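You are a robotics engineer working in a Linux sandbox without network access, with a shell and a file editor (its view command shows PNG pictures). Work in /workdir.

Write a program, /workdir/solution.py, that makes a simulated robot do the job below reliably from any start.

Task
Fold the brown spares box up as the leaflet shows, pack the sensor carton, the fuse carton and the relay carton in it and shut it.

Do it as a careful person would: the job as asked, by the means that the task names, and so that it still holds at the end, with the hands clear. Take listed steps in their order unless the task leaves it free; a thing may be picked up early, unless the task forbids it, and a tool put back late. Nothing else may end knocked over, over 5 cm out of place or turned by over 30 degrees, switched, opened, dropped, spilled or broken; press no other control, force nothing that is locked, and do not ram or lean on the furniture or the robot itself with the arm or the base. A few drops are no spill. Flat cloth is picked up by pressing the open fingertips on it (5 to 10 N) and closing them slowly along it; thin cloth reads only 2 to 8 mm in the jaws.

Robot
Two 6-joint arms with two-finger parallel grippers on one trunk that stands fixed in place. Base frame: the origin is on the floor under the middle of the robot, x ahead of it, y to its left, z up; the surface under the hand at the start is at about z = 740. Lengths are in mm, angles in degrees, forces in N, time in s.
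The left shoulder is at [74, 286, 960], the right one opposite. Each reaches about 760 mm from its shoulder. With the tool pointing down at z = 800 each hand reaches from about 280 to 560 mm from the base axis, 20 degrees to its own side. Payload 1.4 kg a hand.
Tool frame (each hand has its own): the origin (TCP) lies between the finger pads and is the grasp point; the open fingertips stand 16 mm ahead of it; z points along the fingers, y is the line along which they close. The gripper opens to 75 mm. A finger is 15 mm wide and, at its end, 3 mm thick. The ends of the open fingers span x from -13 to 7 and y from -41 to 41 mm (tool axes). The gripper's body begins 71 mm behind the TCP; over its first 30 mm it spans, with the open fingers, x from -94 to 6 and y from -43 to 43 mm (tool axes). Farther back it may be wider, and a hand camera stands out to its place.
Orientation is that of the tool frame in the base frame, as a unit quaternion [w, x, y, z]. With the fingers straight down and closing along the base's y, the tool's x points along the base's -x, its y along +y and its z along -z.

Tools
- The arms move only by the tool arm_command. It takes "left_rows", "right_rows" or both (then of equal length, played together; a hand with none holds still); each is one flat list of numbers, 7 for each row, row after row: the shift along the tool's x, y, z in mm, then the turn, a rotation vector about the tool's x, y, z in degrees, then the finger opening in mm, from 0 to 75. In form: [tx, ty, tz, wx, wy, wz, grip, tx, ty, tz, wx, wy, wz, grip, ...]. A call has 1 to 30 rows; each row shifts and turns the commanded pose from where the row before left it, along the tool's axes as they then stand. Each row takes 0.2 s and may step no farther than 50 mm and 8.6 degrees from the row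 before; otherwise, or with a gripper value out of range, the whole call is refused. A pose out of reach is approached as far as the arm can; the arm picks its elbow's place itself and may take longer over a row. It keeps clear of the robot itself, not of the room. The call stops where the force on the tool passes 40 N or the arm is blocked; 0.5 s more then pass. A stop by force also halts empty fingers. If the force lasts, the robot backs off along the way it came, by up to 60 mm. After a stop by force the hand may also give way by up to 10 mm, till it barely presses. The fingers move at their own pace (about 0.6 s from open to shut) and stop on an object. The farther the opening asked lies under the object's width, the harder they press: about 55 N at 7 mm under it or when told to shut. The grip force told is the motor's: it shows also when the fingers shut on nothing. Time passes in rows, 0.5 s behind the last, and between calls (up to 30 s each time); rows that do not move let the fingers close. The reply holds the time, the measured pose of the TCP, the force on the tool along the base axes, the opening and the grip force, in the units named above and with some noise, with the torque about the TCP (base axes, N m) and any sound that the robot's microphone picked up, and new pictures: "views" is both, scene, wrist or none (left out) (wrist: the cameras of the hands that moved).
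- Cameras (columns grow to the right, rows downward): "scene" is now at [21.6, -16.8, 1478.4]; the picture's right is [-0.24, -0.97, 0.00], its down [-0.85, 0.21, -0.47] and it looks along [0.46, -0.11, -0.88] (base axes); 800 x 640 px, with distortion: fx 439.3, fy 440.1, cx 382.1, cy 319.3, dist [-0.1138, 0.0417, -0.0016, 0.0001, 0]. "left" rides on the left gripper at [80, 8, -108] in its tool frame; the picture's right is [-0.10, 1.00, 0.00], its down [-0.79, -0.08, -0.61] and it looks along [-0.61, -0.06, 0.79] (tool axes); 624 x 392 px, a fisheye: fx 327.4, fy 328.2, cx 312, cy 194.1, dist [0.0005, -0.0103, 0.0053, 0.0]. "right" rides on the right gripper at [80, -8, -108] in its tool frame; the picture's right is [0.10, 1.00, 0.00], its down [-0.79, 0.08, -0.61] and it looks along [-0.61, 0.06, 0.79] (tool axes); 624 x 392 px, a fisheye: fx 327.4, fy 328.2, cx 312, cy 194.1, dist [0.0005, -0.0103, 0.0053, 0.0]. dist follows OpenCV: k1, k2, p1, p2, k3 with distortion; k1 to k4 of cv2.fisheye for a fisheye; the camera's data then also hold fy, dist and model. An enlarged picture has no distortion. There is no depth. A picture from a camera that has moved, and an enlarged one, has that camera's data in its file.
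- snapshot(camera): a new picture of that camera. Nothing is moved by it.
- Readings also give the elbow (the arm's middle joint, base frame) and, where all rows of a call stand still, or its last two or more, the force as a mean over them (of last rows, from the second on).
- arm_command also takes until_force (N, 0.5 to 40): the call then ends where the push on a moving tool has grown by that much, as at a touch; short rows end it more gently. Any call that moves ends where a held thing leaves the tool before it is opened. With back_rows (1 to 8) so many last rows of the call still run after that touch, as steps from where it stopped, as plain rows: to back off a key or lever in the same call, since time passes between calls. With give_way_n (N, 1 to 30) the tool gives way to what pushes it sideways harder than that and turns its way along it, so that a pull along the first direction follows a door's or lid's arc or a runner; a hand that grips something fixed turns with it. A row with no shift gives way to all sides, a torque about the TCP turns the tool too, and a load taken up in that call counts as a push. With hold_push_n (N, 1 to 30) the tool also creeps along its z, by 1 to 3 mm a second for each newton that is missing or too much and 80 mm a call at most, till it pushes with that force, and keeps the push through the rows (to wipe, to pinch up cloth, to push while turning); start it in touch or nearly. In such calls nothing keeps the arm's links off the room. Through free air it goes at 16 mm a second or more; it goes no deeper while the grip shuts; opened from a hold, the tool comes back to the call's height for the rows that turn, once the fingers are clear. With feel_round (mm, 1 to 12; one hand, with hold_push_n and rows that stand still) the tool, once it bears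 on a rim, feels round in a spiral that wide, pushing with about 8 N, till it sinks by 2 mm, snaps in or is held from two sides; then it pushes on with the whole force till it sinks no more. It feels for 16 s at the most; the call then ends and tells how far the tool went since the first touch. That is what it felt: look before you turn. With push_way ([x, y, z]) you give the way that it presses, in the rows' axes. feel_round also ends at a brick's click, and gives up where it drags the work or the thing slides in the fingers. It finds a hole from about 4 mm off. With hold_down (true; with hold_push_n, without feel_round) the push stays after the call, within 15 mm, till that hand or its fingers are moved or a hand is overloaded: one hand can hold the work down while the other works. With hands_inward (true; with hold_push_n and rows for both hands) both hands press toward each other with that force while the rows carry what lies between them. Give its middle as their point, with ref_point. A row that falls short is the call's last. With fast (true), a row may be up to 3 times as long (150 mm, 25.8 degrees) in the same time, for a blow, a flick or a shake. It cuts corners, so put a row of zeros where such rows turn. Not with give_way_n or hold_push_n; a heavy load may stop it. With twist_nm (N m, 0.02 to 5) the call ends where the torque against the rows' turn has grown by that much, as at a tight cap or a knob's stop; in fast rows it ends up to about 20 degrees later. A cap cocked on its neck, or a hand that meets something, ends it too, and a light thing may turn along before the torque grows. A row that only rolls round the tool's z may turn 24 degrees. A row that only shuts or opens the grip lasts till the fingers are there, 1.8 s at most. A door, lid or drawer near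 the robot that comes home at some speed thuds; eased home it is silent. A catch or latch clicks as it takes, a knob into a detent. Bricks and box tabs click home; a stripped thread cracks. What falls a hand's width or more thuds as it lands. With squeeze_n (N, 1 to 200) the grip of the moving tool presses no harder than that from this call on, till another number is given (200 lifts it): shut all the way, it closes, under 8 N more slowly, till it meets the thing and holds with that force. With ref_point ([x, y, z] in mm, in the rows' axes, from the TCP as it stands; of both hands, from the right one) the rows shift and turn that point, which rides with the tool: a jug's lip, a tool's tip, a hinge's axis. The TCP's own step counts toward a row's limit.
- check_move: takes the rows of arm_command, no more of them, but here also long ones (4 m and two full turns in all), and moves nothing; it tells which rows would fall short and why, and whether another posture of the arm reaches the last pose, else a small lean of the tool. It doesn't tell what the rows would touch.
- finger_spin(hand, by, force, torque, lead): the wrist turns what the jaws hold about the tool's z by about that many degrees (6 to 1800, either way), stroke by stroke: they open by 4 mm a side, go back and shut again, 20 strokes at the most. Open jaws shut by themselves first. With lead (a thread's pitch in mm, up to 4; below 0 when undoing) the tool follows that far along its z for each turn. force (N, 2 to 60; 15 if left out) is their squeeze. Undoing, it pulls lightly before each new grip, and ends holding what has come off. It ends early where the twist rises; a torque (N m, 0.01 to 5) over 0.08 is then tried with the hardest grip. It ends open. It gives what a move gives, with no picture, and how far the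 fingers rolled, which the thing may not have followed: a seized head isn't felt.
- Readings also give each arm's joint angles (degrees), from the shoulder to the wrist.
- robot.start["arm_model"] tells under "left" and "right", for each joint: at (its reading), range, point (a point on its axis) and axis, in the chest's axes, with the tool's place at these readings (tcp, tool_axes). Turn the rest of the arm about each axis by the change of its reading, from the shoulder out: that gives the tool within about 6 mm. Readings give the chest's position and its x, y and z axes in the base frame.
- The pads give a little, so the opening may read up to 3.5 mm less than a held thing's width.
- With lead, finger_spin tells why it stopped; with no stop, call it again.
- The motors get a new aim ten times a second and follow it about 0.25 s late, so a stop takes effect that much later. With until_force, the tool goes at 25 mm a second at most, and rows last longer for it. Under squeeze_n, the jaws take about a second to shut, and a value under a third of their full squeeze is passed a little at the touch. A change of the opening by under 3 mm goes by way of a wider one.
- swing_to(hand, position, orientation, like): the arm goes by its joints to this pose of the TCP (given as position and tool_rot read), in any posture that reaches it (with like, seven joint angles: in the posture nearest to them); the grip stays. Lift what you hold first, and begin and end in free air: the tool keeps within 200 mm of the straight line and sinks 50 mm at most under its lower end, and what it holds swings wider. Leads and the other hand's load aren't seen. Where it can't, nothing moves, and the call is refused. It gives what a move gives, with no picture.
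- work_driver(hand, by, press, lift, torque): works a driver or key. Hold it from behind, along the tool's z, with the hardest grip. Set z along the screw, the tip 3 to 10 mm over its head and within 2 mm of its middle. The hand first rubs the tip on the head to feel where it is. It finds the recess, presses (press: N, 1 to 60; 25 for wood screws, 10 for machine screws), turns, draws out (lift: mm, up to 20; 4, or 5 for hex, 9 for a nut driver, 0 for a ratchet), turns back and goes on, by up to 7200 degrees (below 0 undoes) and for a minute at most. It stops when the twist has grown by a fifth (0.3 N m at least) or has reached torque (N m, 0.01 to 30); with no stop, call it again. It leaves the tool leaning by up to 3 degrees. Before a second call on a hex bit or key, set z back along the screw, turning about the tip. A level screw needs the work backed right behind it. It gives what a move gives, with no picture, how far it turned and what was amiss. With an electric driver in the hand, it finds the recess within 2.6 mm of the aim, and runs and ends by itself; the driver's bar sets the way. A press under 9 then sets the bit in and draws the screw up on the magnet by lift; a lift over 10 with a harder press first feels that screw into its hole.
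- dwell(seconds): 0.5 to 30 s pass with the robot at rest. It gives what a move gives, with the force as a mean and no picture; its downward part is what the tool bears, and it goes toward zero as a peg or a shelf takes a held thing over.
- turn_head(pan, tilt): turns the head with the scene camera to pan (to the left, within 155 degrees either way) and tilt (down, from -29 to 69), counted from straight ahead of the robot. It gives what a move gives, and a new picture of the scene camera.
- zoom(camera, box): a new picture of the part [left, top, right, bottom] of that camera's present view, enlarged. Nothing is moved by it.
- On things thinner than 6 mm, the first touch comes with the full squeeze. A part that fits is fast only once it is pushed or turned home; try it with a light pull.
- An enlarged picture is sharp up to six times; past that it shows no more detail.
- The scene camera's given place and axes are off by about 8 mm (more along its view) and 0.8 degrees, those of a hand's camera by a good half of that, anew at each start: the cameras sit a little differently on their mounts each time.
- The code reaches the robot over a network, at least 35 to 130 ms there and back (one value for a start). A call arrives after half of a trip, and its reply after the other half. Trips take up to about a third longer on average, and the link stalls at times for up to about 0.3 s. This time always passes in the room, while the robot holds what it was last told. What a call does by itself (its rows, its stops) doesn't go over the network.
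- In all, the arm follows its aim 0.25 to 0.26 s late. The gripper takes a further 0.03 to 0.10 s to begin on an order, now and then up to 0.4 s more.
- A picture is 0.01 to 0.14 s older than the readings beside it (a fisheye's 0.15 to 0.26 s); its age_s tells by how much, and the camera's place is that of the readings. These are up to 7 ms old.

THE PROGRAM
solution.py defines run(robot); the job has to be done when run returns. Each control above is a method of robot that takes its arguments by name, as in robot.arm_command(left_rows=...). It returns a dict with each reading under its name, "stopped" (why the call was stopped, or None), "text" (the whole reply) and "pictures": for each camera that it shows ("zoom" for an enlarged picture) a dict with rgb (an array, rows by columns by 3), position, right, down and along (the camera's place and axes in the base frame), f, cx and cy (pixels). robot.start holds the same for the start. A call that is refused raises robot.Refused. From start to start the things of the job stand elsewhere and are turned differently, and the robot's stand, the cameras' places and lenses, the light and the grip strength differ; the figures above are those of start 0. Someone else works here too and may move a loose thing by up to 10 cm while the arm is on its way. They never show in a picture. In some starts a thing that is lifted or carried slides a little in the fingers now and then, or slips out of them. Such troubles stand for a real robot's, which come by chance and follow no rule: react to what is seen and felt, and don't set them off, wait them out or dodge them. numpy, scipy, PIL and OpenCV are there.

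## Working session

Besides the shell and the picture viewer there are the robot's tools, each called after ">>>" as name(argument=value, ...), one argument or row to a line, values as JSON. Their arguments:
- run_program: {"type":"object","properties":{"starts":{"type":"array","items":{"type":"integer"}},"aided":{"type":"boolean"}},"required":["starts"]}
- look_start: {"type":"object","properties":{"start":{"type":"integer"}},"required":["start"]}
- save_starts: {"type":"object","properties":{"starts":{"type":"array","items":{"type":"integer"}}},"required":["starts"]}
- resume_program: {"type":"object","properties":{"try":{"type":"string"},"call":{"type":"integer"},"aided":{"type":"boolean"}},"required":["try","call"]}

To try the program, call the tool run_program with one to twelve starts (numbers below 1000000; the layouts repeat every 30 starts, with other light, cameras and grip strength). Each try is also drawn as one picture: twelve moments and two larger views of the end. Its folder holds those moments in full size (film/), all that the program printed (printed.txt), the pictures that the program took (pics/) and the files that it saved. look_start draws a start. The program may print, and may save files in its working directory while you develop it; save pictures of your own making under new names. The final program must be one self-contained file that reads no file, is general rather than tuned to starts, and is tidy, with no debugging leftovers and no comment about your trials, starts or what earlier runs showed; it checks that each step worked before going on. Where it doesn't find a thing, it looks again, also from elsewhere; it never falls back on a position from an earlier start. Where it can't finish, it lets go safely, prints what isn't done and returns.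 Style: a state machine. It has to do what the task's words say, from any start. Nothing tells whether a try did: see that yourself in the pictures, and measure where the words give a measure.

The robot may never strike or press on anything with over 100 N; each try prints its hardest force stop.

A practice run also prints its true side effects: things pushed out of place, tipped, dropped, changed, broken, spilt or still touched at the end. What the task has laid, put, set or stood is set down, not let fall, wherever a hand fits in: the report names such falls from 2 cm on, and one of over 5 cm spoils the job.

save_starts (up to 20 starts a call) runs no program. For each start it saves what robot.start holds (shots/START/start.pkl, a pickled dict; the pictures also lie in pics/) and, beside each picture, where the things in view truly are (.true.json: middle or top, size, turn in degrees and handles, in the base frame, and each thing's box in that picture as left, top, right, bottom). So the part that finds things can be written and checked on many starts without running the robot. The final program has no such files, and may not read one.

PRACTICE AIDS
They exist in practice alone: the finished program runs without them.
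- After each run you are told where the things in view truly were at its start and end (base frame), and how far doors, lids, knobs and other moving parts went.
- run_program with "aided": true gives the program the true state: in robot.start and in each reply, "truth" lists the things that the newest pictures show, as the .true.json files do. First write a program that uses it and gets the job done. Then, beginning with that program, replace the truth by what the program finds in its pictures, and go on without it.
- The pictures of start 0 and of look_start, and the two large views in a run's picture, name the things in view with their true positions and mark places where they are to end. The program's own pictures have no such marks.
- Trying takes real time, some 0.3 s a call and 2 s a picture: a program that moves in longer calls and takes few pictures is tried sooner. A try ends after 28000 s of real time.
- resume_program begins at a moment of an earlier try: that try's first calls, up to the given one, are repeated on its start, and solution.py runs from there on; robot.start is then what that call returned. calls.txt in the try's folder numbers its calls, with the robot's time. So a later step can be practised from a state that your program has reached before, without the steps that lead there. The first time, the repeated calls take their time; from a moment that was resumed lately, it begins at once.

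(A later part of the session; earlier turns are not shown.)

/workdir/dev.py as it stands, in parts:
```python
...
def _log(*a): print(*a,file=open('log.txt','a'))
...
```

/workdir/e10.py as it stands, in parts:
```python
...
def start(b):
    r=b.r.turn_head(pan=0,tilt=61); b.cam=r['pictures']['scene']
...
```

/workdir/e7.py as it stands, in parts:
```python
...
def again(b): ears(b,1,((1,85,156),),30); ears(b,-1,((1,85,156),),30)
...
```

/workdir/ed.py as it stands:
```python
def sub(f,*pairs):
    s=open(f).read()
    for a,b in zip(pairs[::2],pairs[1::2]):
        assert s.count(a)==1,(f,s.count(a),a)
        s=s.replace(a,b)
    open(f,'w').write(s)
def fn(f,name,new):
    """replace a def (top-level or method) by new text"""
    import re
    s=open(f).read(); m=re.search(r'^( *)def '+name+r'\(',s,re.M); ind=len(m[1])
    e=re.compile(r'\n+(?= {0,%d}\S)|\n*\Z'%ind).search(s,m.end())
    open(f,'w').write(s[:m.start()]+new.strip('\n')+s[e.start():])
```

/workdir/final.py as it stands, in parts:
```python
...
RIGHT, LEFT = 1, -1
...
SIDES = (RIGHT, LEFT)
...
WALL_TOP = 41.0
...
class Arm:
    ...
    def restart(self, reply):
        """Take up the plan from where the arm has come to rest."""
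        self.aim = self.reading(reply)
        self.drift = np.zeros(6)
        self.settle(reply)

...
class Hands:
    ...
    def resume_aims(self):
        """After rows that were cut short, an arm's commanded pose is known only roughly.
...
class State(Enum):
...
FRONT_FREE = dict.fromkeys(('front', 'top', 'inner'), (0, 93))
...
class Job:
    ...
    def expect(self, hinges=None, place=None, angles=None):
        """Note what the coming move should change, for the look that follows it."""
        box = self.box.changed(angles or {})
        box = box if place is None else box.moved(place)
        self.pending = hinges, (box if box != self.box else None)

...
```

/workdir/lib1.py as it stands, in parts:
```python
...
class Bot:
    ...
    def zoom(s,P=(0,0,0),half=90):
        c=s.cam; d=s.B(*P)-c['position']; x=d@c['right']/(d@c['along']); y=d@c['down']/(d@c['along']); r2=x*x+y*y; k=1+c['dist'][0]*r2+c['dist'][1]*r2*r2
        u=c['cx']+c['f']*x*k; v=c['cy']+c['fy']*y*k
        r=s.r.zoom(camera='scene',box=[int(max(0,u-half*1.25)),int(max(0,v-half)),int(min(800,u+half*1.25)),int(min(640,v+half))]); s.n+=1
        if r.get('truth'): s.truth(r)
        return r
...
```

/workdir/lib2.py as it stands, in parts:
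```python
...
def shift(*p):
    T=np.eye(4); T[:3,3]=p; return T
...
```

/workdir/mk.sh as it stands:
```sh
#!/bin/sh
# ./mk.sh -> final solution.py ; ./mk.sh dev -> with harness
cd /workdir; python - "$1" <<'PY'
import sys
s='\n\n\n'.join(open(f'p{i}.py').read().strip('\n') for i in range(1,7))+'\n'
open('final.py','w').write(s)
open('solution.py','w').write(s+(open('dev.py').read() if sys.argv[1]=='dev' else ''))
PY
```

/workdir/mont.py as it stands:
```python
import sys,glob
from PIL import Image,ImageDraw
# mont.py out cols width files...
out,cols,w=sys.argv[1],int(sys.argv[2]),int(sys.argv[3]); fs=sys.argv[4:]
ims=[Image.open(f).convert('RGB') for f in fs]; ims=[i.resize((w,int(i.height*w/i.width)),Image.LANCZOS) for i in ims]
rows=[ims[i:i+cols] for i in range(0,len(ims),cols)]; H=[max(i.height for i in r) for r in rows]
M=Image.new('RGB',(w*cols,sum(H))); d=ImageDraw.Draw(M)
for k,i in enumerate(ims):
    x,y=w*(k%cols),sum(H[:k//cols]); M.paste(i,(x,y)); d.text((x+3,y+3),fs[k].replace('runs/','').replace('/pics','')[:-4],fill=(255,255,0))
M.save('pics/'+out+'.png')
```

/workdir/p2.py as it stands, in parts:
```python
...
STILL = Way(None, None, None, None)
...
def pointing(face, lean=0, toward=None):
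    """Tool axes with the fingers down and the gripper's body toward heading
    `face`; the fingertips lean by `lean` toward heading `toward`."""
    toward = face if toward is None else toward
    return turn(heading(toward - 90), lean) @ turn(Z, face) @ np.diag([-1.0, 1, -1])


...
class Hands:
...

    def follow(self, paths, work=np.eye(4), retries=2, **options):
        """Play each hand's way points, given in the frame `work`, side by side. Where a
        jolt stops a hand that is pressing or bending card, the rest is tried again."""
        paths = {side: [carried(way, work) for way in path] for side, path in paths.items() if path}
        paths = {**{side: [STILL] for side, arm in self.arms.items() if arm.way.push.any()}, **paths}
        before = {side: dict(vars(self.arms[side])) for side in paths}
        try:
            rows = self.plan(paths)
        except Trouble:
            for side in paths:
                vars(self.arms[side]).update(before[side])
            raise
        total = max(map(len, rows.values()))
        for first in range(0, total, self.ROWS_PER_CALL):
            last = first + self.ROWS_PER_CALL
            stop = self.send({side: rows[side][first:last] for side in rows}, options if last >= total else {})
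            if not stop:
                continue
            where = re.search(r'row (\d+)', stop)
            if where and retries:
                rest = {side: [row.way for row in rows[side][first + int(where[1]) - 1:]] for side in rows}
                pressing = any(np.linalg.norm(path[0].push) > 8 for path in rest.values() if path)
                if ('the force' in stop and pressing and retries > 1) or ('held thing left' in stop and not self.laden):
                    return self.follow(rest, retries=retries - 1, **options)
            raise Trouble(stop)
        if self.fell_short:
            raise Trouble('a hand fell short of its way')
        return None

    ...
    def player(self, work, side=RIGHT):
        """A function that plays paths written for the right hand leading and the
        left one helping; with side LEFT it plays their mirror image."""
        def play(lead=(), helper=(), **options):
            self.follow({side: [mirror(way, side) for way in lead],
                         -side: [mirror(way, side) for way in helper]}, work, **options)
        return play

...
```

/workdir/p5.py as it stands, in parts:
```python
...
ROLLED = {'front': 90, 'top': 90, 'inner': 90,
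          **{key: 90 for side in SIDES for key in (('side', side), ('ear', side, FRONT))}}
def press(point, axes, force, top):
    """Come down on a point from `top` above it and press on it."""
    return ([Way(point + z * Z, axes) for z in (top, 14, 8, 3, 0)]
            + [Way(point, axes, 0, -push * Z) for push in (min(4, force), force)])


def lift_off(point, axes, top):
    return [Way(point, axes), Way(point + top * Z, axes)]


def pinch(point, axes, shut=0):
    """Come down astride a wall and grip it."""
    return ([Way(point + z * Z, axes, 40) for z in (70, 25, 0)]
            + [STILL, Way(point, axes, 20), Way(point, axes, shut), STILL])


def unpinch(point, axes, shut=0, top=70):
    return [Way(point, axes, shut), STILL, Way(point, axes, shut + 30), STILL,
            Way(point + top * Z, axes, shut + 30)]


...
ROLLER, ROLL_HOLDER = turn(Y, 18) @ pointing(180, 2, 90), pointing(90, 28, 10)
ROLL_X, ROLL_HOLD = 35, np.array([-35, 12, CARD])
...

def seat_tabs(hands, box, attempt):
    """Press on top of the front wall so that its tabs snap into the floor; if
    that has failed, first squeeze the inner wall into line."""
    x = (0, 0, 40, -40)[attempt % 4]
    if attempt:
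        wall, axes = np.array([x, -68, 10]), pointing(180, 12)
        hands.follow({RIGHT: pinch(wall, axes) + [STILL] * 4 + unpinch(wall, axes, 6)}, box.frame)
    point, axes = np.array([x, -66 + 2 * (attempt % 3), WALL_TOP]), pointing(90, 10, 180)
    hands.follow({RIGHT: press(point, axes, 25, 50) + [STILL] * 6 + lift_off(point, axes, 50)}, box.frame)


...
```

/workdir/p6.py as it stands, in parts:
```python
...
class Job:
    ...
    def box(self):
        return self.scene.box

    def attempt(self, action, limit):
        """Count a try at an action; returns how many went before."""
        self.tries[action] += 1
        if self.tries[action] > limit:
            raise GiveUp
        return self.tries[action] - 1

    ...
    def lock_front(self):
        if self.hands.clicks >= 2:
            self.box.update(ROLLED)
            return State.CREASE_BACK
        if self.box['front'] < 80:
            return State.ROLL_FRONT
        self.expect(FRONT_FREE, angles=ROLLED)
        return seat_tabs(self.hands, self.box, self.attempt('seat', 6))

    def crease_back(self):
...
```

```bash
cd /workdir && ls runs/128_start215/ck_1[012]*; cat > sync.py <<'E'
job.hands.reply=robot.start
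for a in job.hands.arms.values():
    a.way=a.way._replace(grip=robot.start[a.name+'_grip_width']); a.restart(robot.start)
job.hands.astray.update(SIDES); job.hands.resume_aims()
job.state=State.LOCK_FRONT; job.hands.clicks=0; job.expect(FRONT_FREE, angles=ROLLED)
_log('start text', robot.start['text'][:300])
E
echo '{"stop":["CREASE_BACK"],"tmax":430,"resume":"/workdir/runs/128_start215/ck_109.pkl","watch":{"LOCK_FRONT":"both"},"ck":0,"patch":"exec(open(\"/workdir/sync.py\").read())"}' > cfg.json; grep -n "FRONT_FREE\b.*=\|ROLLED =" p?.py; sed -n 1,30p p5.py; grep -n "def look" -A32 p4.py
```

```text
runs/128_start215/ck_101.pkl
runs/128_start215/ck_106.pkl
runs/128_start215/ck_108.pkl
runs/128_start215/ck_109.pkl
runs/128_start215/ck_121.pkl
runs/128_start215/ck_123.pkl
p5.py:7:ROLLED = {'front': 90, 'top': 90, 'inner': 90,
p6.py:25:FRONT_FREE = dict.fromkeys(('front', 'top', 'inner'), (0, 93))
p6.py:175:        self.expect(FRONT_FREE, angles=ROLLED)
p6.py:186:        self.expect(FRONT_FREE, angles=ROLLED)
# ------------------------------------------------------------ folding moves
# Each is written for the right hand leading, in the box frame unless it says otherwise.

HOLDER = pointing(90, 28, 0)
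BACKSTOP = pointing(90, 20, 180)
BLANK_MIDDLE = 58 * Y
ROLLED = {'front': 90, 'top': 90, 'inner': 90,
          **{key: 90 for side in SIDES for key in (('side', side), ('ear', side, FRONT))}}


def press(point, axes, force, top):
    """Come down on a point from `top` above it and press on it."""
    return ([Way(point + z * Z, axes) for z in (top, 14, 8, 3, 0)]
            + [Way(point, axes, 0, -push * Z) for push in (min(4, force), force)])


def lift_off(point, axes, top):
    return [Way(point, axes), Way(point + top * Z, axes)]


def pinch(point, axes, shut=0):
    """Come down astride a wall and grip it."""
    return ([Way(point + z * Z, axes, 40) for z in (70, 25, 0)]
            + [STILL, Way(point, axes, 20), Way(point, axes, shut), STILL])


def unpinch(point, axes, shut=0, top=70):
    return [Way(point, axes, shut), STILL, Way(point, axes, shut + 30), STILL,
            Way(point + top * Z, axes, shut + 30)]

100:    def look(self, hinges=None, expected=None):
101-        """Measure the box's place and the given hinges. It is either as
102-        expected, or as it was, or else it is searched for."""
103-        guesses = [expected, self.box] if expected else [self.box]
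104-        self.stand_by(guesses[0])
105-        self.hands.resume_aims()
106-        if self.measure(guesses, hinges):
107-            return
108-        self.stand_back()
109-        view = self.wide_view()
110-        if not self.measure([view.search_box(guess) for guess in guesses], hinges):
111-            raise Trouble('the box does not look as it should')
112-
113-    def measure(self, guesses, hinges):
114-        self.view = self.close_view(guesses[0])
115-        box = max((self.view.fit_box(guess, hinges) for guess in guesses),
116-                  key=lambda fitted: self.view.card_score(fitted.solids()))
117-        if self.view.agreement(box) < 0.86:
118-            return False
119-        self.box = box
120-        return True
121-
122-    def is_tilted(self, side):
123-        """Whether the blank is raised on this side, over the other side's crease."""
124-        view = self.close_view(self.box)
125-        scores = {angle: view.card_score(self.box.changed({('side', -side): angle}).solids(
126-            about(-side * HALF_WIDTH * X, -side * Y, angle))) for angle in range(0, 50, 5)}
127-        return max(scores, key=scores.get) >= 30
128-
129-    def viewpoints(self, first):
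130-        yield first or self.wide_view()
131-        for lookout in LOOKOUTS:
132-            self.stand_back(lookout)
```

>>> resume_program(
  try="127_start215",
  call=130,
  aided=true,
)

```text
start 215: the program ran to its end; ended at 439 s after 11 calls; force stops 0; side effects: none; picture: runs/129_start215/film.png
truly, at the start (base frame, mm): brown spares box middle [416.0, -90.0, 741.0], turned -98.0 degrees; sensor carton middle [332.0, 180.0, 752.0], turned -178.0 degrees; brown spares box inside top [417.0, -90.0, 743.0], turned -98.0 degrees; fuse carton middle [456.0, -465.0, 750.0], turned -34.0 degrees; relay carton middle [484.0, -305.0, 753.0], turned 138.0 degrees; brown spares box left front ear middle [341.0, 42.0, 741.0], turned to 0.0 degrees (shut 90.0, open 0.0); brown spares box right front ear middle [309.0, -197.0, 741.0], turned to 0.0 degrees (shut 90.0, open 0.0); brown spares box right side middle [399.0, -209.0, 741.0], turned to 0.0 degrees (shut 90.0, open 0.0); brown spares box inner wall middle [282.0, -72.0, 741.0], turned to 0.0 degrees (shut 90.0, open 0.0); brown spares box wall top middle [304.0, -75.0, 741.0], turned to -0.0 degrees (shut 90.0, open 0.0); brown spares box front wall middle [326.0, -78.0, 741.0], turned to -0.0 degrees (shut 90.0, open 0.0); brown spares box left side middle [432.0, 30.0, 741.0], turned to 0.0 degrees (shut 90.0, open 0.0); brown spares box right back ear middle [489.0, -221.0, 741.0], turned to 0.0 degrees (shut 90.0, open 0.0); brown spares box right lid wing middle [578.0, -224.0, 741.0], turned to 0.0 degrees (shut 90.0, open 0.0); brown spares box left back ear middle [521.0, 17.0, 741.0], turned to 0.0 degrees (shut 90.0, open 0.0); brown spares box back wall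 middle [506.0, -102.0, 741.0], turned to -0.0 degrees (shut 90.0, open 0.0)
truly, at the end (base frame, mm): brown spares box middle [397.0, -11.0, 742.0], turned -91.0 degrees; sensor carton middle [351.0, 331.0, 752.0], turned -91.0 degrees; brown spares box inside top [399.0, -11.0, 743.0], turned -91.0 degrees; fuse carton middle [456.0, -465.0, 750.0], turned -34.0 degrees; relay carton middle [352.0, -349.0, 753.0], turned 91.0 degrees; brown spares box wall top middle [329.0, -9.0, 780.0], turned to 89.3 degrees (shut 90.0, open 0.0); brown spares box inner wall middle [333.0, -9.0, 761.0], turned to 89.6 degrees (shut 90.0, open 0.0); brown spares box front wall middle [325.0, -9.0, 761.0], turned to 89.2 degrees (shut 90.0, open 0.0); brown spares box right side middle [395.0, -111.0, 761.0], turned to 92.0 degrees (shut 90.0, open 0.0); brown spares box left side middle [399.0, 90.0, 761.0], turned to 92.0 degrees (shut 90.0, open 0.0); brown spares box left back ear middle [468.0, 67.0, 760.0], turned to 88.2 degrees (shut 90.0, open 0.0); brown spares box right back ear middle [465.0, -91.0, 760.0], turned to 85.7 degrees (shut 90.0, open 0.0); brown spares box back wall middle [488.0, -12.0, 742.0], turned to -0.2 degrees (shut 90.0, open 0.0); brown spares box lid middle [574.0, -14.0, 742.0], turned to 0.2 degrees (shut 90.0, open 0.0); brown spares box left lid wing middle [578.0, 97.0, 742.0], turned to 1.2 degrees (shut 90.0, open 0.0); brown spares box right lid wing middle [574.0, -125.0, 742.0], turned to 1.2 degrees (shut 90.0, open 0.0)
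truly, parts that move: brown spares box left front ear turns from 90 (shut) to 0 (open) degrees: 0 at the start, -75.4 to 158.4 on the way, 89.5 at the end; brown spares box right front ear turns from 90 (shut) to 0 (open) degrees: 0 at the start, -75.5 to 153.6 on the way, 89.5 at the end; brown spares box right side turns from 90 (shut) to 0 (open) degrees: 0 at the start, -0.1 to 159.6 on the way, 92 at the end; brown spares box inner wall turns from 90 (shut) to 0 (open) degrees: 0 at the start, 0 to 111.9 on the way, 89.6 at the end; brown spares box wall top turns from 90 (shut) to 0 (open) degrees: -0 at the start, -0 to 97.7 on the way, 89.3 at the end; brown spares box front wall turns from 90 (shut) to 0 (open) degrees: -0 at the start, -0 to 90.9 on the way, 89.2 at the end; brown spares box left side turns from 90 (shut) to 0 (open) degrees: 0 at the start, 0 to 159.5 on the way, 92 at the end; brown spares box right back ear turns from 90 (shut) to 0 (open) degrees: 0 at the start, -75.5 to 155.2 on the way, 85.7 at the end
Not done: locking the tabs; creasing the back wall; folding the lid's wings; folding the lid's flap; raising the back wall and the lid; packing the cartons; shutting the lid
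LOCK_FRONT t439 {'clear': 2, 'crease by edge': 2, 'seat': 2}
```

```bash
cd /workdir; cat runs/129_start215/log.txt | sed -E 's/ [sfr]\[[0-9]+, [^]]*\]//g; s/ +/ /g' | cut -c1-260
```

```text
 .110 swin t409 RS=92 LS=92 LFE=90 RFE=90 RBE=86 LBE=88 WT=73 IW=106 FW=89 box[397 -10 -1] tilt0
 .111 swin t410 
start text 2.57 times; it has an f, cx and cy of its own
 .112 arm_ t410 r[198 -21 108] e[-1 -2 -2] F[ 1 5 -2] g26/0 l[-198 -22 108] e[-2 -1 -2] F[ 0 5 -1] g0/45 
 .113 zoom t410 
 look True 0.97 [403. -13. -2.] [ 6. -3. -1.] FW=88/89 WT=0/73 IW=0/106
== LOCK_FRONT seat 0 t410 ck111
 .114 arm_ t418 r[ -6 -60 95] e[-6 6 4] F[1 1 0] g0/44 
 .115 arm_ t420 r[207 -11 123] e[2 2 0] F[ 0 -4 -1] g0/44 l[-192 -28 122] e[ 0 -2 -1] F[-1 0 -3] g0/45 
 .116 zoom t420 
 look True 0.97 [403. -13. -2.] [ 6. -3. -1.] FW=88/89 WT=0/73 IW=0/106
== LOCK_FRONT seat 1 t420 ck114
 .117 arm_ t429 r[ 0 -67 7] e[ 0 1 -73] F[0 0 2] g36/0 
 .118 arm_ t430 r[ -6 -61 80] e[-6 7 0] F[ 1 0 -2] g36/0 
 .119 arm_ t437 r[ 1 -65 37] e[ 1 -1 -54] F[ 2 -1 24] g0/44 !heard: click, click WT=89 IW=90
 .120 arm_ t439 r[ -3 -56 95] e[-3 8 4] F[ 1 -1 -1] g0/45 box[397 -11 -1] tilt0
```

```bash
cd /workdir && grep -l "LOCK_FRONT seat" runs/*/log.txt | while read f; do echo $f $(grep -c "LOCK_FRONT seat" $f) $(awk '/== LOCK_FRONT seat 0/{print p; exit} /look/{p=$0}' $f | sed 's/.*FW/FW/') $(awk '/== LOCK_FRONT seat 0/,/== CREASE_BACK/' $f | grep -o "heard: [a-z, ]*"); done | tail -24; grep -l "== CREASE_BACK" runs/*/log.txt | wc -l; cat > /tmp/look.py <<'E'
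def run(robot):
    def show(r): print({t['name'][17:]:t.get('now') for t in r['truth'] if 'wall' in t['name']}, [t['centre'] for t in r['truth'] if t['name']=='brown spares box'], r.get('right_position'), r.get('right_force'), r.get('right_grip_width'))
    show(robot.start)
    show(robot.snapshot(camera='right')); show(robot.snapshot(camera='left')); show(robot.zoom(camera='scene',box=[280,220,520,420]))
E
cp /tmp/look.py solution.py
```

```text
runs/071_start32/log.txt 1 FW=87/90 WT=0/75 IW=0/104 heard: click, click
runs/071_start39/log.txt 1 FW=89/89 WT=0/76 IW=0/103 heard: click, click
runs/071_start40/log.txt 7 FW=88/90 WT=0/70 IW=0/107
runs/086_start32/log.txt 1 FW=89/89 WT=0/76 IW=0/102 heard: click, click
runs/086_start33/log.txt 1 FW=90/89 WT=0/76 IW=36/103 heard: click, click
runs/086_start39/log.txt 1 FW=88/90 WT=0/75 IW=0/103 heard: click, click
runs/086_start40/log.txt 2 FW=92/90 WT=0/70 IW=0/108 heard: click, click
runs/086_start41/log.txt 1 FW=89/90 WT=0/75 IW=9/104 heard: click, click
runs/090_start54/log.txt 3 FW=92/90 WT=0/71 IW=3/107 heard: click, click
runs/129_start215/log.txt 2 FW=88/89 WT=0/73 IW=0/106 heard: click, click
77
```

>>> resume_program(
  try="127_start215",
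  call=136,
  aided=true,
)

```text
start 215: the program ran to its end; ended at 435 s after 3 calls; force stops 0; side effects: spares box front is still touched; spares box inner is still touched; picture: runs/130_start215/film.png
truly, at the start (base frame, mm): brown spares box middle [416.0, -90.0, 741.0], turned -98.0 degrees; sensor carton middle [332.0, 180.0, 752.0], turned -178.0 degrees; brown spares box inside top [417.0, -90.0, 743.0], turned -98.0 degrees; fuse carton middle [456.0, -465.0, 750.0], turned -34.0 degrees; relay carton middle [484.0, -305.0, 753.0], turned 138.0 degrees; brown spares box left front ear middle [341.0, 42.0, 741.0], turned to 0.0 degrees (shut 90.0, open 0.0); brown spares box right front ear middle [309.0, -197.0, 741.0], turned to 0.0 degrees (shut 90.0, open 0.0); brown spares box right side middle [399.0, -209.0, 741.0], turned to 0.0 degrees (shut 90.0, open 0.0); brown spares box inner wall middle [282.0, -72.0, 741.0], turned to 0.0 degrees (shut 90.0, open 0.0); brown spares box wall top middle [304.0, -75.0, 741.0], turned to -0.0 degrees (shut 90.0, open 0.0); brown spares box front wall middle [326.0, -78.0, 741.0], turned to -0.0 degrees (shut 90.0, open 0.0); brown spares box left side middle [432.0, 30.0, 741.0], turned to 0.0 degrees (shut 90.0, open 0.0); brown spares box right back ear middle [489.0, -221.0, 741.0], turned to 0.0 degrees (shut 90.0, open 0.0); brown spares box right lid wing middle [578.0, -224.0, 741.0], turned to 0.0 degrees (shut 90.0, open 0.0); brown spares box left back ear middle [521.0, 17.0, 741.0], turned to 0.0 degrees (shut 90.0, open 0.0); brown spares box back wall middle [506.0, -102.0, 741.0], turned to -0.0 degrees (shut 90.0, open 0.0)
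truly, at the end (base frame, mm): brown spares box middle [324.0, -105.0, 742.0], turned 178.0 degrees; sensor carton middle [351.0, 331.0, 752.0], turned -91.0 degrees; brown spares box inside top [324.0, -106.0, 744.0], turned 178.0 degrees; fuse carton middle [456.0, -465.0, 750.0], turned -34.0 degrees; relay carton middle [286.0, -413.0, 753.0], turned 145.0 degrees; brown spares box front wall middle [326.0, -33.0, 761.0], turned to 90.8 degrees (shut 90.0, open 0.0); brown spares box inner wall middle [326.0, -39.0, 765.0], turned to 121.3 degrees (shut 90.0, open 0.0); brown spares box wall top middle [326.0, -37.0, 782.0], turned to 57.9 degrees (shut 90.0, open 0.0); brown spares box right side middle [223.0, -101.0, 762.0], turned to 92.3 degrees (shut 90.0, open 0.0); brown spares box left side middle [425.0, -108.0, 761.0], turned to 92.4 degrees (shut 90.0, open 0.0); brown spares box right back ear middle [243.0, -172.0, 760.0], turned to 85.5 degrees (shut 90.0, open 0.0); brown spares box left back ear middle [401.0, -176.0, 759.0], turned to 87.9 degrees (shut 90.0, open 0.0); brown spares box back wall middle [321.0, -195.0, 742.0], turned to 0.0 degrees (shut 90.0, open 0.0); brown spares box lid middle [318.0, -281.0, 742.0], turned to 0.2 degrees (shut 90.0, open 0.0); brown spares box right lid wing middle [207.0, -280.0, 743.0], turned to 1.2 degrees (shut 90.0, open 0.0); brown spares box left lid wing middle [429.0, -287.0, 742.0], turned to 1.4 degrees (shut 90.0, open 0.0)
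truly, parts that move: brown spares box left front ear turns from 90 (shut) to 0 (open) degrees: 0 at the start, 0 to 0 on the way, 0 at the end; brown spares box right front ear turns from 90 (shut) to 0 (open) degrees: 0 at the start, 0 to 89.9 on the way, 89.9 at the end; brown spares box right side turns from 90 (shut) to 0 (open) degrees: 0 at the start, 0 to 92.3 on the way, 92.3 at the end; brown spares box inner wall turns from 90 (shut) to 0 (open) degrees: 0 at the start, 0 to 121.4 on the way, 121.3 at the end; brown spares box wall top turns from 90 (shut) to 0 (open) degrees: -0 at the start, -0 to 72.8 on the way, 57.9 at the end; brown spares box front wall turns from 90 (shut) to 0 (open) degrees: -0 at the start, -0 to 90.8 on the way, 90.8 at the end; brown spares box left side turns from 90 (shut) to 0 (open) degrees: 0 at the start, 0 to 92.4 on the way, 92.4 at the end; brown spares box right back ear turns from 90 (shut) to 0 (open) degrees: 0 at the start, 0 to 85.8 on the way, 85.5 at the end
{'front wall': 90.8, 'inner wall': 121.4, 'wall top': 57.8, 'back wall': 0.0} [[324.0, -105.0, 742.0]] [319.9, -34.0, 760.4] [-0.1, 2.6, 9.7] 8.4
{'front wall': 90.8, 'inner wall': 121.4, 'wall top': 57.8, 'back wall': 0.0} [[324.0, -105.0, 742.0]] None None None
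{'front wall': 90.8, 'inner wall': 121.4, 'wall top': 57.9, 'back wall': 0.0} [[324.0, -105.0, 742.0]] None None None
{'front wall': 90.8, 'inner wall': 121.3, 'wall top': 57.9, 'back wall': 0.0} [[324.0, -105.0, 742.0]] None None None
```

```bash
cd /workdir && ./mk.sh; python mont.py a 3 520 $(ls runs/130_start215/pics/*.png | tail -3)
```

```text
(no output)
```

View /workdir/pics/a.png

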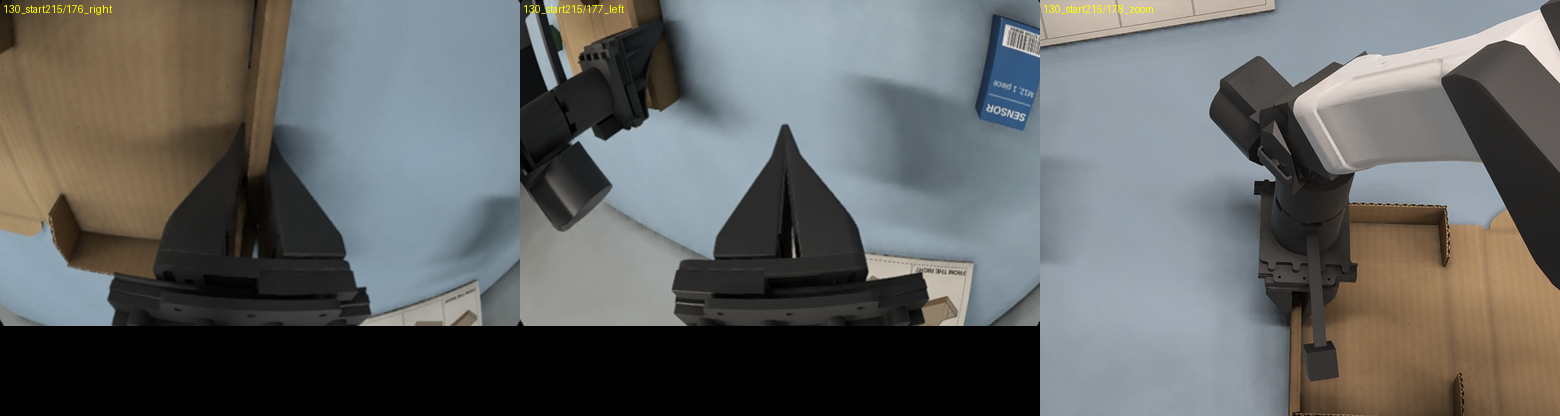

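```bash
cd /workdir && grep -n "retries" p?.py; cat > /tmp/e.py <<'E'
from ed import *
fn('p5.py','seat_tabs','''def seat_tabs(hands, box, x):
    """Press on spots across the top of the front wall until its tabs snap into the floor."""
    axes = pointing(90, 10, 180)
    for y in (-64, -61, -67):
        point = np.array([x, y, WALL_TOP])
        hands.follow({RIGHT: press(point, axes, 25, 40) + [STILL] * 6 + lift_off(point, axes, 40)}, box.frame)
        if hands.clicks >= 2:
            return


def loosen_tabs(hands, box):
    """With the box held down, squeeze the inner wall and let it go, so that jammed tabs shift."""
    play, wall = hands.player(box.frame), np.array([ROLL_X, -68, 11])
    play(pinch(wall, ROLLER)[:1], press(ROLL_HOLD, ROLL_HOLDER, 22, 70))
    play(pinch(wall, ROLLER) + [STILL] * 4 + unpinch(wall, ROLLER, 6, 85))
    play(helper=lift_off(ROLL_HOLD, ROLL_HOLDER, 70))
''')
sub('p6.py',"""        return seat_tabs(self.hands, self.box, self.attempt('seat', 6))
""","""        attempt = self.attempt('seat', 8)
        if attempt % 3 == 2:
            return loosen_tabs(self.hands, self.box)
        return seat_tabs(self.hands, self.box, 45 * (attempt % 3))
""")
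sub('p2.py',"work=np.eye(4), retries=2, **options","work=np.eye(4), jolts=1, easings=8, **options",
"""Where a
        jolt stops a hand that is pressing or bending card, the rest is tried again.""",
"""Where a jolt stops
        a pressing hand, or card that eases in the jaws is taken for a loss, the rest is tried again.""",
"if where and retries:","if where:",
"""                if ('the force' in stop and pressing and retries > 1) or ('held thing left' in stop and not self.laden):
                    return self.follow(rest, retries=retries - 1, **options)
""","""                if 'the force' in stop and pressing and jolts:
                    return self.follow(rest, jolts=jolts - 1, easings=easings, **options)
                if 'held thing left' in stop and not self.laden and easings:
                    return self.follow(rest, jolts=jolts, easings=easings - 1, **options)
""")
E
PYTHONPATH=. python /tmp/e.py && ./mk.sh dev && awk 'length>120' p?.py; grep -n "def seat_tabs" -B3 -A22 p5.py | tail -12; grep -n "laden" p?.py; echo '{"stop":["CREASE_BACK"],"tmax":560,"resume":"/workdir/runs/128_start215/ck_109.pkl","watch":{},"ck":0,"patch":"exec(open(\"/workdir/sync.py\").read())"}' > cfg.json
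```

```text
p2.py:215:    def follow(self, paths, work=np.eye(4), retries=2, **options):
p2.py:234:            if where and retries:
p2.py:237:                if ('the force' in stop and pressing and retries > 1) or ('held thing left' in stop and not self.laden):
p2.py:238:                    return self.follow(rest, retries=retries - 1, **options)
308-    """With the box held down, squeeze the inner wall and let it go, so that jammed tabs shift."""
309-    play, wall = hands.player(box.frame), np.array([ROLL_X, -68, 11])
310-    play(pinch(wall, ROLLER)[:1], press(ROLL_HOLD, ROLL_HOLDER, 22, 70))
311-    play(pinch(wall, ROLLER) + [STILL] * 4 + unpinch(wall, ROLLER, 6, 85))
312-    play(helper=lift_off(ROLL_HOLD, ROLL_HOLDER, 70))
313-
314-
315-def bend_lid_tab(play, y, hold_x, pitch, strength):
316-    """Hold the lid down and bend the tab whose hinge lies at x = 97 up and over."""
317-    hold, holder = np.array([hold_x, y - 8, CARD]), turn(X, pitch / 2) @ pointing(90, 44, 0)
318-
319-    def finger(x, z, lean=52, inward=0, up=0):
p2.py:188:        self.laden = None
p2.py:239:                if 'held thing left' in stop and not self.laden and easings:
p2.py:320:        if self.laden:
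p2.py:321:            tip, axes, grip, _ = self.arms[self.laden].way
p2.py:322:            side, self.laden = self.laden, None
p4.py:280:    hands.laden = side
p4.py:292:    hands.laden, seated = None, hands.height(side) < CARD + 8
```

>>> resume_program(
  try="127_start215",
  call=130,
  aided=true,
)

```text
start 215: the program ran to its end; ended at 500 s after 30 calls; force stops 0; side effects: none; picture: runs/131_start215/film.png
truly, at the start (base frame, mm): brown spares box middle [416.0, -90.0, 741.0], turned -98.0 degrees; sensor carton middle [332.0, 180.0, 752.0], turned -178.0 degrees; brown spares box inside top [417.0, -90.0, 743.0], turned -98.0 degrees; fuse carton middle [456.0, -465.0, 750.0], turned -34.0 degrees; relay carton middle [484.0, -305.0, 753.0], turned 138.0 degrees; brown spares box left front ear middle [341.0, 42.0, 741.0], turned to 0.0 degrees (shut 90.0, open 0.0); brown spares box right front ear middle [309.0, -197.0, 741.0], turned to 0.0 degrees (shut 90.0, open 0.0); brown spares box right side middle [399.0, -209.0, 741.0], turned to 0.0 degrees (shut 90.0, open 0.0); brown spares box inner wall middle [282.0, -72.0, 741.0], turned to 0.0 degrees (shut 90.0, open 0.0); brown spares box wall top middle [304.0, -75.0, 741.0], turned to -0.0 degrees (shut 90.0, open 0.0); brown spares box front wall middle [326.0, -78.0, 741.0], turned to -0.0 degrees (shut 90.0, open 0.0); brown spares box left side middle [432.0, 30.0, 741.0], turned to 0.0 degrees (shut 90.0, open 0.0); brown spares box right back ear middle [489.0, -221.0, 741.0], turned to 0.0 degrees (shut 90.0, open 0.0); brown spares box right lid wing middle [578.0, -224.0, 741.0], turned to 0.0 degrees (shut 90.0, open 0.0); brown spares box left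 back ear middle [521.0, 17.0, 741.0], turned to 0.0 degrees (shut 90.0, open 0.0); brown spares box back wall middle [506.0, -102.0, 741.0], turned to -0.0 degrees (shut 90.0, open 0.0)
truly, at the end (base frame, mm): brown spares box middle [392.0, -17.0, 742.0], turned -92.0 degrees; sensor carton middle [351.0, 331.0, 752.0], turned -91.0 degrees; brown spares box inside top [394.0, -17.0, 743.0], turned -92.0 degrees; fuse carton middle [456.0, -465.0, 750.0], turned -34.0 degrees; relay carton middle [352.0, -349.0, 753.0], turned 91.0 degrees; brown spares box right side middle [388.0, -118.0, 761.0], turned to 92.0 degrees (shut 90.0, open 0.0); brown spares box left side middle [397.0, 84.0, 761.0], turned to 92.0 degrees (shut 90.0, open 0.0); brown spares box right front ear middle [321.0, -91.0, 760.0], turned to 89.5 degrees (shut 90.0, open 0.0); brown spares box right back ear middle [459.0, -99.0, 760.0], turned to 85.7 degrees (shut 90.0, open 0.0); brown spares box left back ear middle [464.0, 59.0, 760.0], turned to 88.2 degrees (shut 90.0, open 0.0); brown spares box wall top middle [324.0, -14.0, 780.0], turned to 84.0 degrees (shut 90.0, open 0.0); brown spares box inner wall middle [328.0, -14.0, 762.0], turned to 94.9 degrees (shut 90.0, open 0.0); brown spares box front wall middle [320.0, -14.0, 761.0], turned to 89.2 degrees (shut 90.0, open 0.0); brown spares box right lid wing middle [566.0, -136.0, 742.0], turned to 1.1 degrees (shut 90.0, open 0.0); brown spares box left lid wing middle [576.0, 86.0, 742.0], turned to 1.2 degrees (shut 90.0, open 0.0); brown spares box back wall middle [483.0, -21.0, 742.0], turned to -0.1 degrees (shut 90.0, open 0.0)
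truly, parts that move: brown spares box left front ear turns from 90 (shut) to 0 (open) degrees: 0 at the start, 0 to 0 on the way, 0 at the end; brown spares box right front ear turns from 90 (shut) to 0 (open) degrees: 0 at the start, 0 to 89.5 on the way, 89.5 at the end; brown spares box right side turns from 90 (shut) to 0 (open) degrees: 0 at the start, 0 to 92.3 on the way, 92 at the end; brown spares box inner wall turns from 90 (shut) to 0 (open) degrees: 0 at the start, 0 to 108.5 on the way, 94.9 at the end; brown spares box wall top turns from 90 (shut) to 0 (open) degrees: -0 at the start, -0 to 84 on the way, 84 at the end; brown spares box front wall turns from 90 (shut) to 0 (open) degrees: -0 at the start, -0 to 89.9 on the way, 89.2 at the end; brown spares box left side turns from 90 (shut) to 0 (open) degrees: 0 at the start, 0 to 92.3 on the way, 92 at the end; brown spares box right back ear turns from 90 (shut) to 0 (open) degrees: 0 at the start, 0 to 85.8 on the way, 85.7 at the end
Not done: creasing the back wall; folding the lid's wings; folding the lid's flap; raising the back wall and the lid; packing the cartons; shutting the lid
CREASE_BACK t500 {'clear': 2, 'crease by edge': 2, 'seat': 3}
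```

```bash
cd /workdir; cat runs/131_start215/log.txt | sed -E 's/ [sfr]\[[0-9]+, [^]]*\]//g; s/ +/ /g' | cut -c1-260; echo "job.tries['seat']=2" >> sync.py
```

```text
 .110 swin t409 RS=92 LS=92 RFE=90 RBE=86 LBE=88 WT=73 IW=106 FW=89 box[397 -10 -1] tilt0
 .111 swin t410 
start text 2.57 times; it has an f, cx and cy of its own
 .112 arm_ t410 r[198 -21 108] e[ 0 -1 -2] F[ 1 5 -2] g26/0 l[-197 -22 108] e[-1 -1 -2] F[ 0 5 -1] g0/45 
 .113 zoom t410 
 look True 0.97 [403. -12. -2.] [ 6. -2. -1.] FW=94/89 WT=0/73 IW=0/106
== LOCK_FRONT seat 0 t410 ck111
 .114 arm_ t418 r[ -4 -59 83] e[-4 5 2] F[ 0 0 -1] g0/44 
 .115 arm_ t423 r[ -1 -53 80] e[-1 8 -1] F[ 0 0 -1] g0/44 box[397 -11 -1] tilt0
 .116 arm_ t428 r[ -3 -63 81] e[-3 4 0] F[ 0 0 -2] g0/44 
 .117 arm_ t430 r[205 -10 123] e[0 3 0] F[ 1 -5 -1] g0/45 l[-191 -29 122] e[ 0 -2 -1] F[-2 0 -4] g0/45 
 .118 zoom t430 
 look True 0.98 [403. -14. -2.] [ 6. -3. -0.] FW=87/89 WT=0/73 IW=0/106
== LOCK_FRONT seat 1 t430 ck116
 .119 arm_ t438 r[ 41 -57 81] e[-4 7 0] F[ 1 0 -2] g0/45 
 .120 arm_ t443 r[ 44 -51 82] e[-1 10 1] F[ 0 0 -2] g0/44 
 .121 arm_ t448 r[ 40 -61 84] e[-5 6 3] F[ 1 0 -1] g0/44 
 .122 arm_ t450 r[205 -11 122] e[ 1 4 -1] F[ 0 -5 0] g0/44 l[-192 -25 124] e[0 0 1] F[ 1 0 -2] g0/44 
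 .123 zoom t450 
 look True 0.97 [402. -14. -2.] [ 5. -3. -0.] FW=88/89 WT=0/73 IW=0/106
== LOCK_FRONT seat 2 t450 ck121
 .124 arm_ t456 r[ 36 -68 81] e[1 0 0] F[0 1 1] g40/0 l[-37 10 0] e[-2 -2 -3] F[-4 1 23] g0/44 
 .125 arm_ t462 r[ 31 -59 97] e[-4 9 1] F[ 2 0 -2] g36/0 l[-36 10 0] e[-1 -2 -3] F[-4 1 24] g0/44 WT=44 IW=61 FW=52 box[397 -12 -1] tilt0
 .126 arm_ t464 l[-30 17 75] e[5 5 2] F[ 0 0 -2] g0/45 
 .127 arm_ t468 r[204 -14 123] e[1 1 0] F[-1 -6 -1] g36/0 l[-192 -27 122] e[ 0 -2 -1] F[ 2 3 -2] g0/44 
 .128 zoom t468 
 look True 0.98 [401. -15. -1.] [ 4. -3. -0.] FW=52/52 WT=30/44 IW=56/61
== ROLL_FRONT roll 0 t468 ck128
 .129 arm_ t475 r[ 36 -77 40] e[ 1 0 -2] F[-1 1 4] g73/0 l[-36 11 0] e[-1 -1 -3] F[-3 1 22] g0/44 
 .130 arm_ t479 r[ 37 -50 44] e[2 4 3] F[ 0 -1 4] g40/1 l[-35 12 0] e[ 0 0 -3] F[-3 1 22] g0/45 FW=90 box[399 -14 0] tilt0
 .131 arm_ t482 r[ 40 -68 2] e[ 5 -1 -13] F[-2 6 6] g26/2 l[-35 13 1] e[ 0 1 -2] F[-3 1 15] g0/44 WT=70 IW=97 box[398 -14 0] tilt0
 .132 arm_ t484 r[ 39 -68 2] e[ 4 0 -8] F[1 5 4] g24/2 l[-35 12 1] e[ 0 0 -2] F[-4 0 16] g0/44 
 .133 arm_ t486 r[ 39 -71 4] e[ 4 -3 -7] F[-1 2 -5] g9/58 l[-32 10 1] e[ 3 -2 -2] F[-2 -1 15] g0/45 IW=108 box[393 -16 -3] tilt0
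 .134 arm_ t488 l[-33 15 75] e[2 3 2] F[-1 0 -2] g0/44 WT=73 box[393 -16 -3] tilt1
 .135 arm_ t491 l[-70 -74 38] e[-2 -1 -3] F[-5 0 23] g0/44 box[392 -17 -3] tilt1
 .136 arm_ t494 r[ 31 -68 92] e[-4 4 1] F[ 1 0 -3] g26/0 l[-70 -73 37] e[-2 0 -4] F[-4 0 22] g0/44 !heard: click, click WT=84 IW=95 box[392 -17 -2] tilt0
 .137 arm_ t496 l[-63 -63 98] e[ 5 10 7] F[-1 0 -1] g0/44 
 .138 arm_ t500 r[202 -16 110] e[0 0 0] F[-1 -5 -1] g26/0 l[-193 -23 112] e[0 1 2] F[ 0 -5 0] g0/45 
 .139 zoom t500 
 look True 0.98 [398. -19. -3.] [ 6. -2. -1.] FW=88/89 WT=0/84 IW=0/95
```

>>> resume_program(
  try="127_start215",
  call=130,
  aided=true,
)

```text
start 215: the program ran to its end; ended at 563 s after 60 calls; force stops 0; side effects: none; picture: runs/132_start215/film.png
truly, at the start (base frame, mm): brown spares box middle [416.0, -90.0, 741.0], turned -98.0 degrees; sensor carton middle [332.0, 180.0, 752.0], turned -178.0 degrees; brown spares box inside top [417.0, -90.0, 743.0], turned -98.0 degrees; fuse carton middle [456.0, -465.0, 750.0], turned -34.0 degrees; relay carton middle [484.0, -305.0, 753.0], turned 138.0 degrees; brown spares box left front ear middle [341.0, 42.0, 741.0], turned to 0.0 degrees (shut 90.0, open 0.0); brown spares box right front ear middle [309.0, -197.0, 741.0], turned to 0.0 degrees (shut 90.0, open 0.0); brown spares box right side middle [399.0, -209.0, 741.0], turned to 0.0 degrees (shut 90.0, open 0.0); brown spares box inner wall middle [282.0, -72.0, 741.0], turned to 0.0 degrees (shut 90.0, open 0.0); brown spares box wall top middle [304.0, -75.0, 741.0], turned to -0.0 degrees (shut 90.0, open 0.0); brown spares box front wall middle [326.0, -78.0, 741.0], turned to -0.0 degrees (shut 90.0, open 0.0); brown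 spares box left side middle [432.0, 30.0, 741.0], turned to 0.0 degrees (shut 90.0, open 0.0); brown spares box right back ear middle [489.0, -221.0, 741.0], turned to 0.0 degrees (shut 90.0, open 0.0); brown spares box right lid wing middle [578.0, -224.0, 741.0], turned to 0.0 degrees (shut 90.0, open 0.0); brown spares box left back ear middle [521.0, 17.0, 741.0], turned to 0.0 degrees (shut 90.0, open 0.0); brown spares box back wall middle [506.0, -102.0, 741.0], turned to -0.0 degrees (shut 90.0, open 0.0)
truly, at the end (base frame, mm): brown spares box middle [411.0, 3.0, 742.0], turned -90.0 degrees; sensor carton middle [351.0, 331.0, 752.0], turned -91.0 degrees; brown spares box inside top [413.0, 3.0, 743.0], turned -90.0 degrees; fuse carton middle [456.0, -465.0, 750.0], turned -34.0 degrees; relay carton middle [352.0, -349.0, 753.0], turned 91.0 degrees; brown spares box inner wall middle [314.0, 3.0, 796.0], turned to 12.5 degrees (shut 90.0, open 0.0); brown spares box wall top middle [314.0, 3.0, 774.0], turned to 27.1 degrees (shut 90.0, open 0.0); brown spares box left front ear middle [343.0, 80.0, 759.0], turned to 88.2 degrees (shut 90.0, open 0.0); brown spares box right front ear middle [340.0, -80.0, 766.0], turned to 83.6 degrees (shut 90.0, open 0.0); brown spares box front wall middle [327.0, 3.0, 756.0], turned to 50.6 degrees (shut 90.0, open 0.0); brown spares box left side middle [412.0, 103.0, 761.0], turned to 92.4 degrees (shut 90.0, open 0.0); brown spares box right side middle [410.0, -104.0, 760.0], turned to 75.6 degrees (shut 90.0, open 0.0); brown spares box left back ear middle [481.0, 81.0, 759.0], turned to 87.7 degrees (shut 90.0, open 0.0); brown spares box right back ear middle [480.0, -83.0, 765.0], turned to 85.5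 degrees (shut 90.0, open 0.0); brown spares box back wall middle [502.0, 2.0, 742.0], turned to -0.2 degrees (shut 90.0, open 0.0); brown spares box left lid wing middle [591.0, 113.0, 742.0], turned to 1.1 degrees (shut 90.0, open 0.0)
truly, parts that move: brown spares box left front ear turns from 90 (shut) to 0 (open) degrees: 0 at the start, 0 to 90 on the way, 88.2 at the end; brown spares box right front ear turns from 90 (shut) to 0 (open) degrees: 0 at the start, 0 to 92.7 on the way, 83.6 at the end; brown spares box right side turns from 90 (shut) to 0 (open) degrees: 0 at the start, 0 to 92.3 on the way, 75.6 at the end; brown spares box inner wall turns from 90 (shut) to 0 (open) degrees: 0 at the start, -11.6 to 105.6 on the way, 12.5 at the end; brown spares box wall top turns from 90 (shut) to 0 (open) degrees: -0 at the start, -0 to 72.8 on the way, 27.1 at the end; brown spares box front wall turns from 90 (shut) to 0 (open) degrees: -0 at the start, -0 to 90.7 on the way, 50.6 at the end; brown spares box left side turns from 90 (shut) to 0 (open) degrees: 0 at the start, 0 to 92.4 on the way, 92.4 at the end; brown spares box right back ear turns from 90 (shut) to 0 (open) degrees: 0 at the start, 0 to 85.8 on the way, 85.5 at the end
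Not done: raising the front wall and rolling it over the ears; locking the tabs; creasing the back wall; folding the lid's wings; folding the lid's flap; raising the back wall and the lid; packing the cartons; shutting the lid
ROLL_FRONT t563 {'clear': 2, 'crease by edge': 2, 'seat': 3, 'roll': 3}
```

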